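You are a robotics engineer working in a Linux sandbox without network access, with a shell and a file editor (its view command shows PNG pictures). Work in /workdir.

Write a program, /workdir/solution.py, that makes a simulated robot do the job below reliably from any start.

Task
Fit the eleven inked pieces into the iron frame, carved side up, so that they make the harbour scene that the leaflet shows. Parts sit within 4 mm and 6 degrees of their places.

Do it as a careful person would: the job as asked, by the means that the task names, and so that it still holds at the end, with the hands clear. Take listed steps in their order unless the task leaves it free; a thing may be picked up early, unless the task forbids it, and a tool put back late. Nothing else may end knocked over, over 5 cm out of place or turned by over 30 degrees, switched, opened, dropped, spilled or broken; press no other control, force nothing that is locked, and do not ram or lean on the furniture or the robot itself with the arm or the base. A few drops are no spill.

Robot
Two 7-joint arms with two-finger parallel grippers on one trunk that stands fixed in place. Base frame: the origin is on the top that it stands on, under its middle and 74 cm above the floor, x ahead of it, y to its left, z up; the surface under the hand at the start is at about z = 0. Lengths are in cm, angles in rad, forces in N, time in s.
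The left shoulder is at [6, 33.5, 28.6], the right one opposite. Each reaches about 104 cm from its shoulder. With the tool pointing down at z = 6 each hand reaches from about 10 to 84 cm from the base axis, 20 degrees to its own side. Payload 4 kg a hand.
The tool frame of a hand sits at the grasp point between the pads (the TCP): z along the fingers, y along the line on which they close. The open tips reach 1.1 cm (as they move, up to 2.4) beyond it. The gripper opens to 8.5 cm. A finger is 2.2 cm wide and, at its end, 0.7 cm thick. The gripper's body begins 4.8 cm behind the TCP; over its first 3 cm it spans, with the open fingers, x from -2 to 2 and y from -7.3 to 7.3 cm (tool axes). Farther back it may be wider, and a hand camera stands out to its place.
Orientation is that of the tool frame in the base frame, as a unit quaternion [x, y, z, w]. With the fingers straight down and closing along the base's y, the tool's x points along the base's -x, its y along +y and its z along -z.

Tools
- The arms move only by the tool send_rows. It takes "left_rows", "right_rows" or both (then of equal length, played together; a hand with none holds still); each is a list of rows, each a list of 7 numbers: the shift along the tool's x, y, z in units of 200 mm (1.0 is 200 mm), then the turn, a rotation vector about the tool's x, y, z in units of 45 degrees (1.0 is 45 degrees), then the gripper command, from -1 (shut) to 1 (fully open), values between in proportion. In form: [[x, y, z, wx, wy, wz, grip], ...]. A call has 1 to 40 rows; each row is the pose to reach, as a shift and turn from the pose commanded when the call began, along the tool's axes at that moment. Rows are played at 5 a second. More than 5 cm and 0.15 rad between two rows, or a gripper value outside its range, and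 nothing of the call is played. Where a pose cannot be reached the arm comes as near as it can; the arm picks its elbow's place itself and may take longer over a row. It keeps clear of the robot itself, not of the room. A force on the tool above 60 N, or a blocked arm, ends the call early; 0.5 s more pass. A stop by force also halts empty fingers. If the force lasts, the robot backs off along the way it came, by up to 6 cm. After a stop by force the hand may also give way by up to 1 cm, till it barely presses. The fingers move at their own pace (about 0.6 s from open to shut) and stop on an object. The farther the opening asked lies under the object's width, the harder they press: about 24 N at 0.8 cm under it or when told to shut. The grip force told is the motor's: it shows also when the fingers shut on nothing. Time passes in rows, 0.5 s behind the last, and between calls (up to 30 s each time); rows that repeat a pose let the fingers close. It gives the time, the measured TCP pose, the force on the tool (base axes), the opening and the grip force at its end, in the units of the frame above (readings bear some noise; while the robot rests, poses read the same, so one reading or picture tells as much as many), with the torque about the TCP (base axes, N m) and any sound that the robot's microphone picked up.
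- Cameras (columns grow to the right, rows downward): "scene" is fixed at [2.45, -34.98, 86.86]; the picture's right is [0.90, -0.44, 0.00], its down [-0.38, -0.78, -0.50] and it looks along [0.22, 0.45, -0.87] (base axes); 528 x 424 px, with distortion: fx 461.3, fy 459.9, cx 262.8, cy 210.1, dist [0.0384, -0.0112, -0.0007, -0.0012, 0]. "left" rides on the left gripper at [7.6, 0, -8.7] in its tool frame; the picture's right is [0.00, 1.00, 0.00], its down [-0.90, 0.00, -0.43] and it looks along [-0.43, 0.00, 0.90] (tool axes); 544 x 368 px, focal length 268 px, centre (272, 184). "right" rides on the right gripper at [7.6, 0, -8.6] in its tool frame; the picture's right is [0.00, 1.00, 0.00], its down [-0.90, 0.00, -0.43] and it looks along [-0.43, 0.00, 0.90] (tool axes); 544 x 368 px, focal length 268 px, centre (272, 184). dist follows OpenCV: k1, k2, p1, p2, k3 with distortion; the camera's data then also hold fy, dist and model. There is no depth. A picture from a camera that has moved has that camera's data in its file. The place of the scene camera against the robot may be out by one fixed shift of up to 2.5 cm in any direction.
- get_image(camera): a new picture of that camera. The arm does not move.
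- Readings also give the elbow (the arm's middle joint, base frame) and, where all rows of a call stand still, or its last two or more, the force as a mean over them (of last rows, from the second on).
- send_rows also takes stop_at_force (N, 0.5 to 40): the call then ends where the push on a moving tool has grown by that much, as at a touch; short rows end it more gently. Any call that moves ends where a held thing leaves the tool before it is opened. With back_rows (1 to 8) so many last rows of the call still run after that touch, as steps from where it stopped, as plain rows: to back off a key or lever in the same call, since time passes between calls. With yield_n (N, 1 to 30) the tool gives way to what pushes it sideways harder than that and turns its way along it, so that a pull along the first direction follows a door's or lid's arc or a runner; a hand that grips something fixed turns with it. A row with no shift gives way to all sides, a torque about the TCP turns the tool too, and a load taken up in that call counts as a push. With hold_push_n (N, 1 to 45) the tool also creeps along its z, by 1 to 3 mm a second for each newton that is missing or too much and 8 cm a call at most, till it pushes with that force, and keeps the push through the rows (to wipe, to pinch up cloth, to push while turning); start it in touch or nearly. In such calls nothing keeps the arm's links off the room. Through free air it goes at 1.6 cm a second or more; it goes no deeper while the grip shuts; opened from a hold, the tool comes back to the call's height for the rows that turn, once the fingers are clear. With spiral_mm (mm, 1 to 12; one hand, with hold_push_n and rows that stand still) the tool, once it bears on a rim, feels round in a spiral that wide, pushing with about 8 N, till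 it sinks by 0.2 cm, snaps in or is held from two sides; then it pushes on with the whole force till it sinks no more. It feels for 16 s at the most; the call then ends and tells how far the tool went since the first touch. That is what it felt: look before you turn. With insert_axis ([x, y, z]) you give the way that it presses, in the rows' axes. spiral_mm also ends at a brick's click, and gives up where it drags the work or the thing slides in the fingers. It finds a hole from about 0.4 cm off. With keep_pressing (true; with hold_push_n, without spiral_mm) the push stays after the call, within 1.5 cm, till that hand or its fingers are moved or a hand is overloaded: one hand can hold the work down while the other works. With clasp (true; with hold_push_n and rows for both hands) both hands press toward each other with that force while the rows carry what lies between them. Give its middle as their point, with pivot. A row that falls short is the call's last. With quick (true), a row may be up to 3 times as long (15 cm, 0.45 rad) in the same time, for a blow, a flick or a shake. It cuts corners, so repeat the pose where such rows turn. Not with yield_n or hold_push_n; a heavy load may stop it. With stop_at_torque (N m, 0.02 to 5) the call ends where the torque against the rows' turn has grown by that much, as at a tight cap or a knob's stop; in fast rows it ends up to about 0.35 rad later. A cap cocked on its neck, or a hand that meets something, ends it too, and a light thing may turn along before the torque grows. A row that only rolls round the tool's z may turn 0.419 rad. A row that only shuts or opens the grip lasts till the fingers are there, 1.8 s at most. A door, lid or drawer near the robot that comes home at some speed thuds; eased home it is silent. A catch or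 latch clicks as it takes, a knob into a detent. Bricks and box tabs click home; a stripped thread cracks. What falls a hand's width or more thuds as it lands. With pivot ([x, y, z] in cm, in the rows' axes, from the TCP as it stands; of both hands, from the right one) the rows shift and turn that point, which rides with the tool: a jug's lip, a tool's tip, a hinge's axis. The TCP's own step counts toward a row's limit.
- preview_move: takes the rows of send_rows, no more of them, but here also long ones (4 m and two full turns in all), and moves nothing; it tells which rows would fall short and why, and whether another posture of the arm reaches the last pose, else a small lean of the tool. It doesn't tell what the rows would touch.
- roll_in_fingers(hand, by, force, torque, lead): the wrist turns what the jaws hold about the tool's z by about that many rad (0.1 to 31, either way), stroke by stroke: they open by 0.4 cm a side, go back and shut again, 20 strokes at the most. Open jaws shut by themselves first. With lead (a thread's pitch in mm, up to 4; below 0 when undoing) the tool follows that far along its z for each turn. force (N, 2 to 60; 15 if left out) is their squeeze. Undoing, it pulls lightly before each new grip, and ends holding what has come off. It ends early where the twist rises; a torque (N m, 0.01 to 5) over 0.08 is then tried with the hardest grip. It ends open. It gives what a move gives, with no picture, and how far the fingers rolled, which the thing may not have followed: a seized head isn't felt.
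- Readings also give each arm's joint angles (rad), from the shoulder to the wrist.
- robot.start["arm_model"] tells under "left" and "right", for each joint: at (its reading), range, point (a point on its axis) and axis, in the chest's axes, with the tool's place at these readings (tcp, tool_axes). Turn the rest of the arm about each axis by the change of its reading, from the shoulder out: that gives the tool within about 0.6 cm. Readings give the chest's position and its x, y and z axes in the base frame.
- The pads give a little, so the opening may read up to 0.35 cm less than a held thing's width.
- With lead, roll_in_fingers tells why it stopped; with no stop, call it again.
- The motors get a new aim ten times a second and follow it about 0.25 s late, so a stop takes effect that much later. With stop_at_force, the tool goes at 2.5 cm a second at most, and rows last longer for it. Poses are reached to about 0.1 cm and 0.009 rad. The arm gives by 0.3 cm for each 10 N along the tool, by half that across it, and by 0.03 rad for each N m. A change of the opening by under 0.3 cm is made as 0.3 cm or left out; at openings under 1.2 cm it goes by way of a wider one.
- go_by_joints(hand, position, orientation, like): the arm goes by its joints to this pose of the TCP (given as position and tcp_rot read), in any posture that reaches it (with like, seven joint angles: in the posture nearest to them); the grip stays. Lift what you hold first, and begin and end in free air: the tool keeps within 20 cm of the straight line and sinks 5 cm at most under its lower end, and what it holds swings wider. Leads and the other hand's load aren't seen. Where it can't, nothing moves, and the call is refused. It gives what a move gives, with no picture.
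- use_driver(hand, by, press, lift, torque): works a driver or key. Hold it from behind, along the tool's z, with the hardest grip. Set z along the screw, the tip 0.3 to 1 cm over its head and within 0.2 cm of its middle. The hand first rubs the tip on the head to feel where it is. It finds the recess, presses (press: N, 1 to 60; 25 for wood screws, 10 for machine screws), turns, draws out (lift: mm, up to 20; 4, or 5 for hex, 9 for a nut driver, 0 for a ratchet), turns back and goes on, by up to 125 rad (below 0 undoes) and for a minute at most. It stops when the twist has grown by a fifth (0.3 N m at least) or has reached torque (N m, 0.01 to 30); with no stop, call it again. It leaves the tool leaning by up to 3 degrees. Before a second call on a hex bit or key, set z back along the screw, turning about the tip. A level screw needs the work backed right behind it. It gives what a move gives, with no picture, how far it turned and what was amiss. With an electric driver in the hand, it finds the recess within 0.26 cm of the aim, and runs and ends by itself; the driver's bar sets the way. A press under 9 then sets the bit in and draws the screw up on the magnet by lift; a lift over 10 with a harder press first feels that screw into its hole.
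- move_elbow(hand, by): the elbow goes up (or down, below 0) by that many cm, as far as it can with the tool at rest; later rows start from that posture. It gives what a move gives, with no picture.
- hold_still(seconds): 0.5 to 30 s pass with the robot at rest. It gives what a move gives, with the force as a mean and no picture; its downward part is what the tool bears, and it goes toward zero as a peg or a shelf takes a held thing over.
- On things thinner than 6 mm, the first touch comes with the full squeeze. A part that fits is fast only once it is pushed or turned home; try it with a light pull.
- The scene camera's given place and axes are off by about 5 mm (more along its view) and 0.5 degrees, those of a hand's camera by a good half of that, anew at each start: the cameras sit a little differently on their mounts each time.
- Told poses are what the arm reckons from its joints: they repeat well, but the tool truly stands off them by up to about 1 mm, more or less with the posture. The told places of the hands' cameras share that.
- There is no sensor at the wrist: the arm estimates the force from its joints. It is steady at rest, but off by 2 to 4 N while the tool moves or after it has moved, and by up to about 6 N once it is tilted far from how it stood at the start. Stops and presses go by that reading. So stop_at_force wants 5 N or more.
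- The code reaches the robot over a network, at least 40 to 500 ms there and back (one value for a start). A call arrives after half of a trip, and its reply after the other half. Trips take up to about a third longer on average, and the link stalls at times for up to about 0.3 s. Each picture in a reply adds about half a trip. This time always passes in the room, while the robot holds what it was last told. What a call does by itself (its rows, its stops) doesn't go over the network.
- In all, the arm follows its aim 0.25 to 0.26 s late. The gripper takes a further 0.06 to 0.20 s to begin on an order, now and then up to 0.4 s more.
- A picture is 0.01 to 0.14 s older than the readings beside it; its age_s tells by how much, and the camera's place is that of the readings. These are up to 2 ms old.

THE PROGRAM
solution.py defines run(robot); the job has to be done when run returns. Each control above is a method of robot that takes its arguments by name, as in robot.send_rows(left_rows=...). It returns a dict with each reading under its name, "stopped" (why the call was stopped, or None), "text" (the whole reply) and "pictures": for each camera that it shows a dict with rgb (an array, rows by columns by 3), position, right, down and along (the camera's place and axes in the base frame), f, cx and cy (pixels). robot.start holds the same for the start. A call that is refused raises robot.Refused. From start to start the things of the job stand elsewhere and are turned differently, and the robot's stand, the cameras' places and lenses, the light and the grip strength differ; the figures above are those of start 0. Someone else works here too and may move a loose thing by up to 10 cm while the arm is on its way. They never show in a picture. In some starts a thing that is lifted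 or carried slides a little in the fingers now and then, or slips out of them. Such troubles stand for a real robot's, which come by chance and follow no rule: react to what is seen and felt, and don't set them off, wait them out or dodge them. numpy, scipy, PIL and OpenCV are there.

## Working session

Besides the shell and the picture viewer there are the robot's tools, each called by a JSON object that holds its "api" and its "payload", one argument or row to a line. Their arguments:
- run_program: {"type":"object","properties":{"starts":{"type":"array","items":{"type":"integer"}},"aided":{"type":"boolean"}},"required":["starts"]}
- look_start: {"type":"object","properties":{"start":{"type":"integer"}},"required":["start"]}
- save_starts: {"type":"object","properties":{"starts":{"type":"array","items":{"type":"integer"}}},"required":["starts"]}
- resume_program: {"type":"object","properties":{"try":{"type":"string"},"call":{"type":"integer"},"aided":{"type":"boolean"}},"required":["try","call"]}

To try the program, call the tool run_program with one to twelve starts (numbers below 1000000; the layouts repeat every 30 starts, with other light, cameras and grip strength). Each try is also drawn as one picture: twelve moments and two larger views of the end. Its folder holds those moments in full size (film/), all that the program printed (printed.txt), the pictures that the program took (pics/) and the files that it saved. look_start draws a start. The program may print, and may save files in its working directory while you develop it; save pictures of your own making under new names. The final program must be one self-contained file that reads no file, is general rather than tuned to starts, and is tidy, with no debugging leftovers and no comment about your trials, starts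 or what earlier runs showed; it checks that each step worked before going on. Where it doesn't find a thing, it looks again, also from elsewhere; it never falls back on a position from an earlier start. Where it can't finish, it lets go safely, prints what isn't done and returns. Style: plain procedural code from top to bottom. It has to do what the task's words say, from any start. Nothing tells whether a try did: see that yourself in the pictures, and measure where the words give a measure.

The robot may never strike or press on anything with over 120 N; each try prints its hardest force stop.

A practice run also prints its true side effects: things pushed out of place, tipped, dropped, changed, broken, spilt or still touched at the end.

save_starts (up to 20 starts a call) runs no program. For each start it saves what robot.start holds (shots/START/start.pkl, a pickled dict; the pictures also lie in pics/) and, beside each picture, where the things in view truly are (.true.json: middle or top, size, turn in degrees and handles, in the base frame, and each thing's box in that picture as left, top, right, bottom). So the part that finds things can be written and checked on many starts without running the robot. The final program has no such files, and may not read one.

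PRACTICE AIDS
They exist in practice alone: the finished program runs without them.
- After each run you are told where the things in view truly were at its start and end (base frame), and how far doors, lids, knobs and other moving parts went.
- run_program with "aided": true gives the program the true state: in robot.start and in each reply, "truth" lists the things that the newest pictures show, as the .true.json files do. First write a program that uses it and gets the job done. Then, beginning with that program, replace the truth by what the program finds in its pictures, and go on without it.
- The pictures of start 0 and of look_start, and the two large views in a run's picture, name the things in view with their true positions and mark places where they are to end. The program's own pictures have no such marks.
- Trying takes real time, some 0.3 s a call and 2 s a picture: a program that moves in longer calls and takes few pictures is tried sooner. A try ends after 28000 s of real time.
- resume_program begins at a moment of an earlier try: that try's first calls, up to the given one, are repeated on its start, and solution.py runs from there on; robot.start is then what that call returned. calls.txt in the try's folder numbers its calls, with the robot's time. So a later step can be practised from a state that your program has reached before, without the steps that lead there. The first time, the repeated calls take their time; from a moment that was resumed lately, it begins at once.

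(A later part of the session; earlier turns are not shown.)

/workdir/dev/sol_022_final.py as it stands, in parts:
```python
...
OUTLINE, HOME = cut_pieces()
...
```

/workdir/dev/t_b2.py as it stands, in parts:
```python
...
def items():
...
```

View /workdir/dev/end022.png

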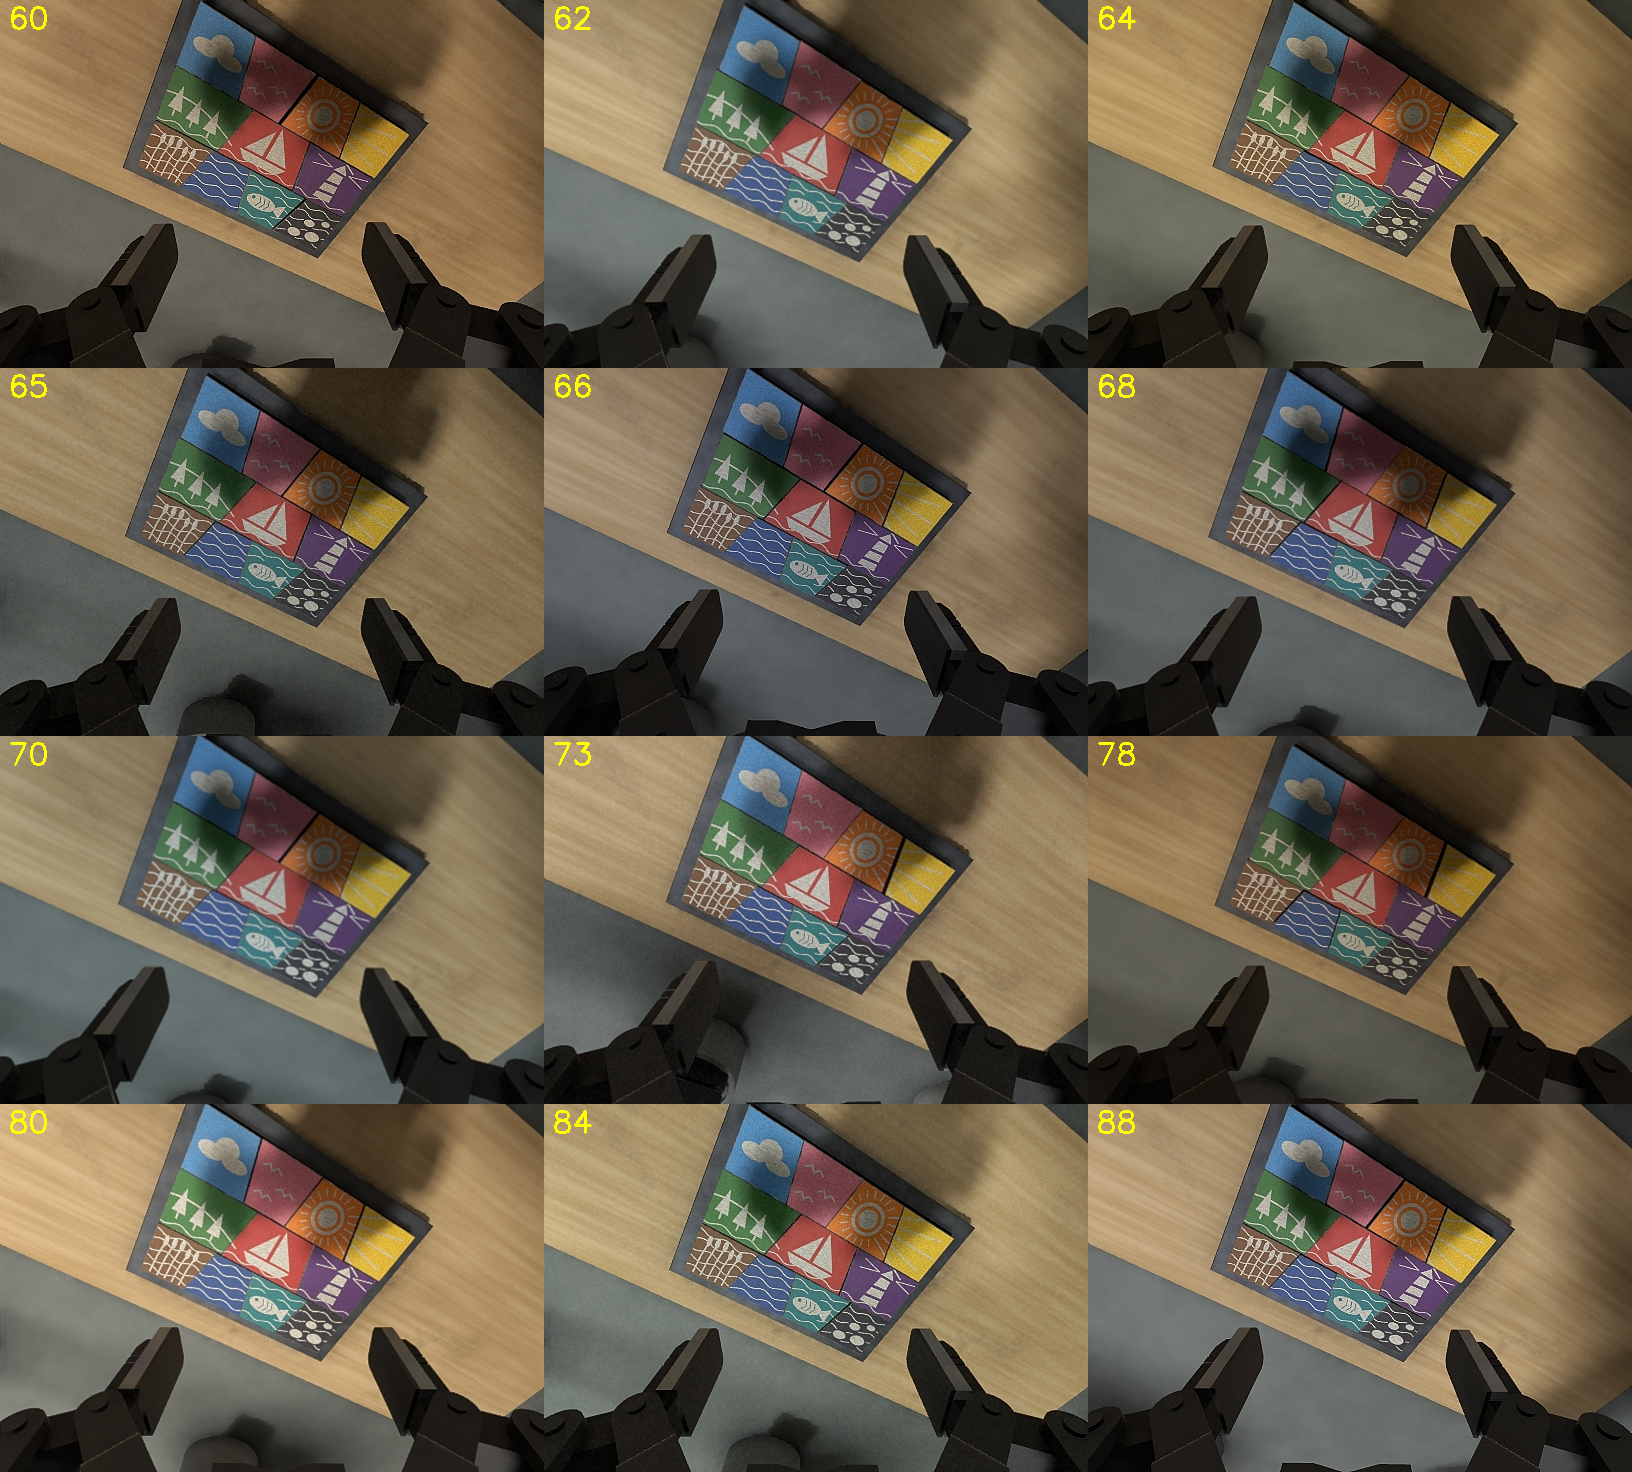

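```bash
cd /workdir; python - <<'E'
m=dict(get_image='i',go_by_joints='J',preview_move='\n  P',send_rows='r',move_elbow='E')
for s in [73,84]:
    out='';n=0
    for l in open(f'runs/022_start{s}/calls.txt'):
        p=l.split()
        out+=m[p[3]]+(f'@{p[1]} ' if p[3]=='preview_move' else '')
    print(s,out)
for s in [60,62,64,65,66,68,70,78,80,88]:
    out=''
    for l in open(f'runs/022_start{s}/calls.txt'):
        p=l.split()
        out+=m[p[3]].replace('\n  P',' | ')
    print(s,out[out.index('|'):])
E
ls runs/022_start73/pics | grep png | wc -l; ls runs/022_start73/pics | grep png | tr '\n' ' ' | sed 's/_right.png/r/g; s/_left.png/l/g'; cat runs/022_start73/pics/$(ls runs/022_start73/pics | grep json | tail -1)
```

```text
73 JJiJiJiJiJiJiJiJiJiJiJiJiJiJiJJiJiJiJiJiJiJri
  P@218.4 rrrirJirrrriJJri
  P@261.2 rrrirJirrrriJri
  P@289.1 rrrriJirrrriJri
  P@312.5 rrrirJirrrriJJri
  P@340.2 rrrirJirrrriJri
  P@368.4 rrrirJirJiJiJiJiJirJiJiJiJiJiJiJiJJri
  P@505.4 rrrririrrrriJJri
  P@539.8 rrrriJirrrrirri
  P@561.1 rrrrirrrrJirrrriJJri
  P@609.4 rrririrri
  P@620.3 rrrirJirrrriJri
  P@650.0 rrrirJirrrriJJri
  P@679.9 rrrirJirJiJiJiJiJirJiJiJiJiJirJrirJriJJri
  P@796.3 rrrririrrrrirJrri
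  P@825.7 rrrrirJrirrrrirJJri
  P@876.7 rrrirJirrrrirri
  P@900.9 rrrirJirrrriJri
  P@926.8 rrrrJirrrriJJri
  P@959.9 rrrririrrrriJri
  P@983.4 rrrirJirrrriJri
  P@1011.2 rrrirJirrrrirJJiJ
84 JJiJiJiJiJiJiJiJiJiJiJiJiJiJiJJiJiJiJiJiJiJri
  P@201.2 rrrirJirrrriJJri
  P@241.2 rrrririrrrrirri
  P@261.5 rrrirJirrrriJri
  P@287.9 rrrriJirrrrirri
  P@307.0 rrrirJirrrriJJri
  P@347.3 rrrrirrJirrrriJJri
  P@376.8 rrrirJirrrriJJri
  P@420.9 rrrririrrrriJJri
  P@461.5 rrrirJirrrriJri
  P@487.7 rrrirJirrrriJJri
  P@524.4 rrrirJirrrriJJri
  P@556.3 rrrirJirrrriJJri
  P@584.5 rrrirJirrrriJrJrri
  P@617.4 rrrrirJrirrrriJJri
  P@649.7 rrrirJirrrriJJri
  P@685.5 rrrirJirrrrirJiJJ
60 | rrrirJirrrriJJri | rrrirJirrrriJJri | rrrirJirrrriJri | rrrirJirrrriJJri | rrrirJirrrriJri | rrrirJirrrriJri | rrrirJirrrriJri | rrrirJirrrriJJri | rrrrJirrrriJJri | rrrriJirrrrirri | rrrirJirrrriJri | rrrirJirrrrirJJiJ
62 | rrrirJirrrriJri | rrrirJirrrriJri | rrrrJirrrriJri | rrrrJirrrriJJri | rrrirJirrrriJri | rrrirJirrrriJri | rrrirJirrrrirri | rrrirJirrrriJJri | rrrrJirri | rrrirJirrrriJJri | rrrriJirrrrirri | rrrirJirrrriJri | rrrirJirrrrirJiJ
64 | rrrirJirrrriJri | rrrirJirrrriJJri | rrrirJirrrriJri | rrrirJiJri | rrrrJirrrriJJri | rrririrJiJri | rrrirJirrrriJri | rrrirJirrrriJri | rrrirJirrrrirri | rrrirJirrrriJJri | rrrirJirrrriJJri | rrrriJirrrrirri | rrrirJirrrriJJri | rrrirJirrrrirJiJ
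65 | rrrirJirrrriJJri | rrrirJirrrriJri | rrririrri | rrrirJirrrriJJri | rrrirJirrrriJJri | rrrirJirrrriJri | rrrirJirri | rrrirJirrrriJri | rrrirJirrrriJri | rrrirJirJirri | rrrirJirrrriJJri | rrrirJirrrriJJri | rrrirJirrrriJri | rrrirJirrrrirJJiJ
66 | rrrirJirrrriJri | rrrirJirrrriJri | rrrirJirrrriJJri | rrrirJirrrriJJri | rrrriJirrrrirri | rrrirJirrrriJri | rrrirJirrrriJri | rrrirJirrrrirri | rrrirJirrrriJJri | rrrirJirrrriJJri | rrrirJirrrriJri | rrrirJirrrrirJJiJ
68 | rrrirJirrrriJrJrri | rrrirJirrrriJri | rrrirJirrrriJJri | rrrirJirrrriJJri | rrrirJirrrriJri | rrrirJirrrriJJri | rrrirJirrrriJri | rrrirJirrrriJri | rrrrJirrrriJJri | rrrirJirrrriJri | rrrirJirrrrirJJiJ
70 | rrrirJirrrriJJri | rrrirJirrrriJri | rrrirJirrrriJJri | rrrirJirrrriJri | rrriJJri | rrrirJirrrriJri | rrrriJirrrriJri | rrrirJirrrriJJri | rrrirJirrrrirri | rrrirJirrrriJri | rrrirJirrrriJri | rrrirJirrrriJri | rrrirJirrrrirJJiJ
78 | rrrirJirrrriJJri | rrrirJirrrriJri | rrrriJirrrrirri | rrrirJirrrriJJri | rrrirJirrrriJJri | rrrirJirrrriJri | rrrirJirrrriJJri | rrrirJirrrriJri | rrrirJirrrriJri | rrrirJirrrriJJri | rrrriJirrrriJri | rrrirJirrrriJri | rrrirJirrrrirJJiJ
80 | rrrirJirrrriJJri | rrrririrrrrirri | rrrirJirrrriJri | rrrirJirrrriJJri | rrrirJirrrriJJri | rrrririrrrrirri | rrrirJirrrriJri | rrrirJirrrriJri | rrrirJirrrrirri | rrrirJirrrriJJri | rrrrJirrrriJJri | rrrirJirrrriJri | rrrirJirrrrirJJiJ
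88 | rrrirJirrrriJJri | rrrirJirrrriJJri | rrrirJirrrriJri | rrrirJirrrriJJri | rrrirJirrrriJri | rrrirJirrrriJri | rrrirJirrrriJri | rrrirJirrrriJJri | rrrrJirrrriJJri | rrrriJiJri | rrrirJirrrriJri | rrrirJirrrrirJJiJ
128
000l 000r 000_scene.png 005l 007l 010l 012l 015r 017r 019r 022r 025r 028r 031r 034r 037r 040r 044l 047l 049l 053l 056l 059l 063l 068l 072l 077l 083r 088r 091r 097r 101r 107r 109r 115r 118r 123r 127r 132r 137r 142r 145r 151r 154r 159r 162r 166r 169r 171r 173r 175r 179l 181l 183l 185l 188l 190l 192l 197r 203r 205r 210r 215l 221l 223l 229l 232l 238l 250l 255l 259r 264r 266r 270r 275r 278r 283r 287r 292r 295r 300r 304l 310l 313l 316l 318l 320l 322l 324l 328r 330r 332r 334r 336l 340l 345l 349r 355r 357r 363r 368r 374r 378r 384r 389l 394l 397l 402l 406l 411l 414l 419l 422l 429l 434l 439l 445l 447l 452l 455l 460l 464l 469l 472l 477l 480l 485l 490r {"position": [30.73, 2.33, 23.01], "right": [0.5003, -0.8659, -0.004], "down": [-0.781, -0.4533, 0.4297], "along": [-0.3739, -0.2119, -0.9029], "f": 268.2, "cx": 272.0, "cy": 184.0, "age_s": 0.045}
```

```bash
cd /workdir; cat > dev/odd.py <<'E'
import glob,cv2,numpy as np,os,sys,re
m=dict(get_image='i',go_by_joints='J',preview_move='P',send_rows='r',move_elbow='E')
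run=sys.argv[1]; rows=[]
for s in sys.argv[2:]:
    d=f'runs/{run}_start{s}'
    seq=''.join(m[l.split()[3]] for l in open(d+'/calls.txt'))
    pics=sorted((p for p in glob.glob(d+'/pics/*.png') if not os.path.basename(p).startswith('000')),key=lambda p:int(os.path.basename(p).split('_')[0]))
    assert len(pics)==seq.count('i'),(len(pics),seq.count('i'))
    pos=seq.index('P')
    for k,seg in enumerate(seq[pos+1:].split('P')):
        first=seq[:pos].count('i'); pos+=len(seg)+1
        if 'irrrri' in seg or 'irrrrri' in seg: continue
        idx=list(range(first-1,first+seg.count('i')))
        if len(idx)>6: idx=idx[:4]+idx[-2:]
        ims=[]
        for i in idx:
            im=cv2.resize(cv2.imread(pics[i]),(272,184),interpolation=cv2.INTER_AREA)
            cv2.putText(im,f'{s} g{k+1} '+os.path.basename(pics[i])[:5],(4,14),0,0.45,(0,255,255),1); ims.append(im)
        ims+=[np.zeros((184,272,3),np.uint8)]*(6-len(ims)); rows.append(np.hstack(ims)); print(s,k+1,seg)
cv2.imwrite('dev/a.png',np.vstack(rows))
E
python dev/odd.py 022 60 62 64 65 66 68 70 73 78 80 84 88
```

```text
62 9 rrrrJirri
64 4 rrrirJiJri
64 6 rrririrJiJri
65 3 rrririrri
65 7 rrrirJirri
65 10 rrrirJirJirri
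70 5 rrriJJri
73 6 rrrirJirJiJiJiJiJirJiJiJiJiJiJiJiJJri
73 10 rrririrri
73 13 rrrirJirJiJiJiJiJirJiJiJiJiJirJrirJriJJri
88 10 rrrriJiJri
```

View /workdir/dev/a.png

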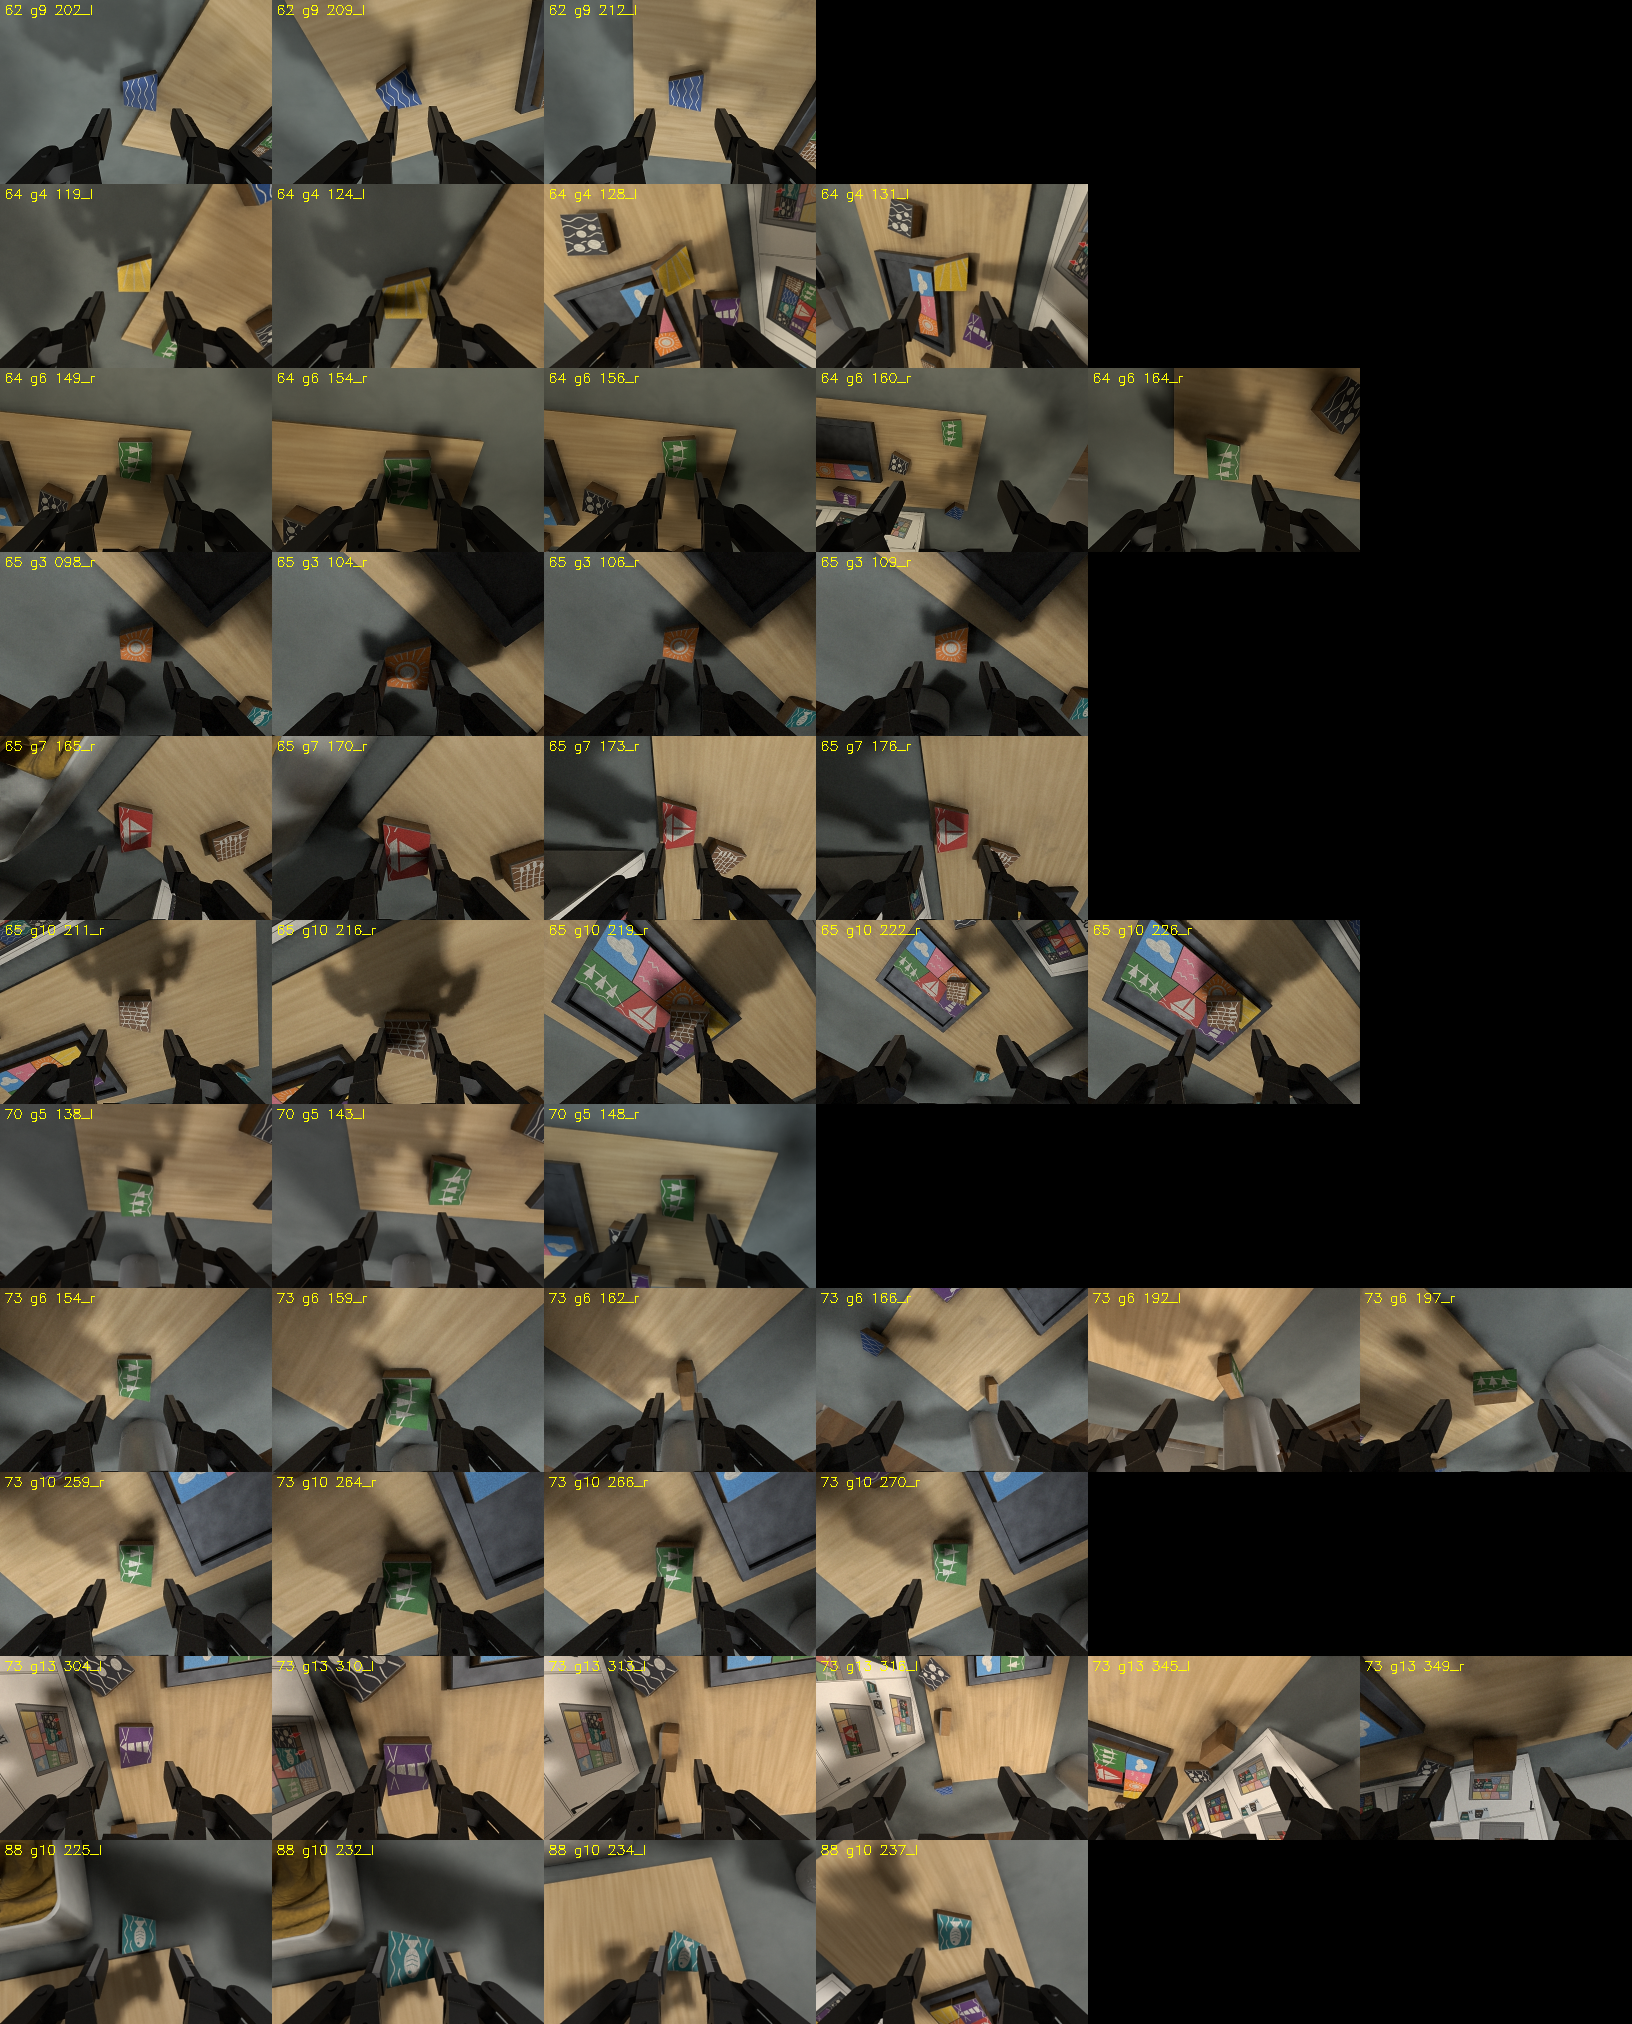

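```bash
cd /workdir; cmp solution.py dev/sol_022_final.py && python -c "
import solution as s
print({k:v.round(2).tolist() for k,v in s.HOME.items()})"; rm -rf __pycache__
```

```text
{'cloud': [-6.06, 4.2], 'gull': [-2.15, 4.2], 'sun': [2.25, 4.2], 'ray': [6.06, 4.2], 'hill': [-5.41, 0.0], 'boat': [0.0, 0.0], 'tower': [5.41, 0.0], 'reed': [-6.06, -4.2], 'wave': [-2.2, -4.2], 'fish': [2.1, -4.2], 'pebble': [6.11, -4.2]}
```

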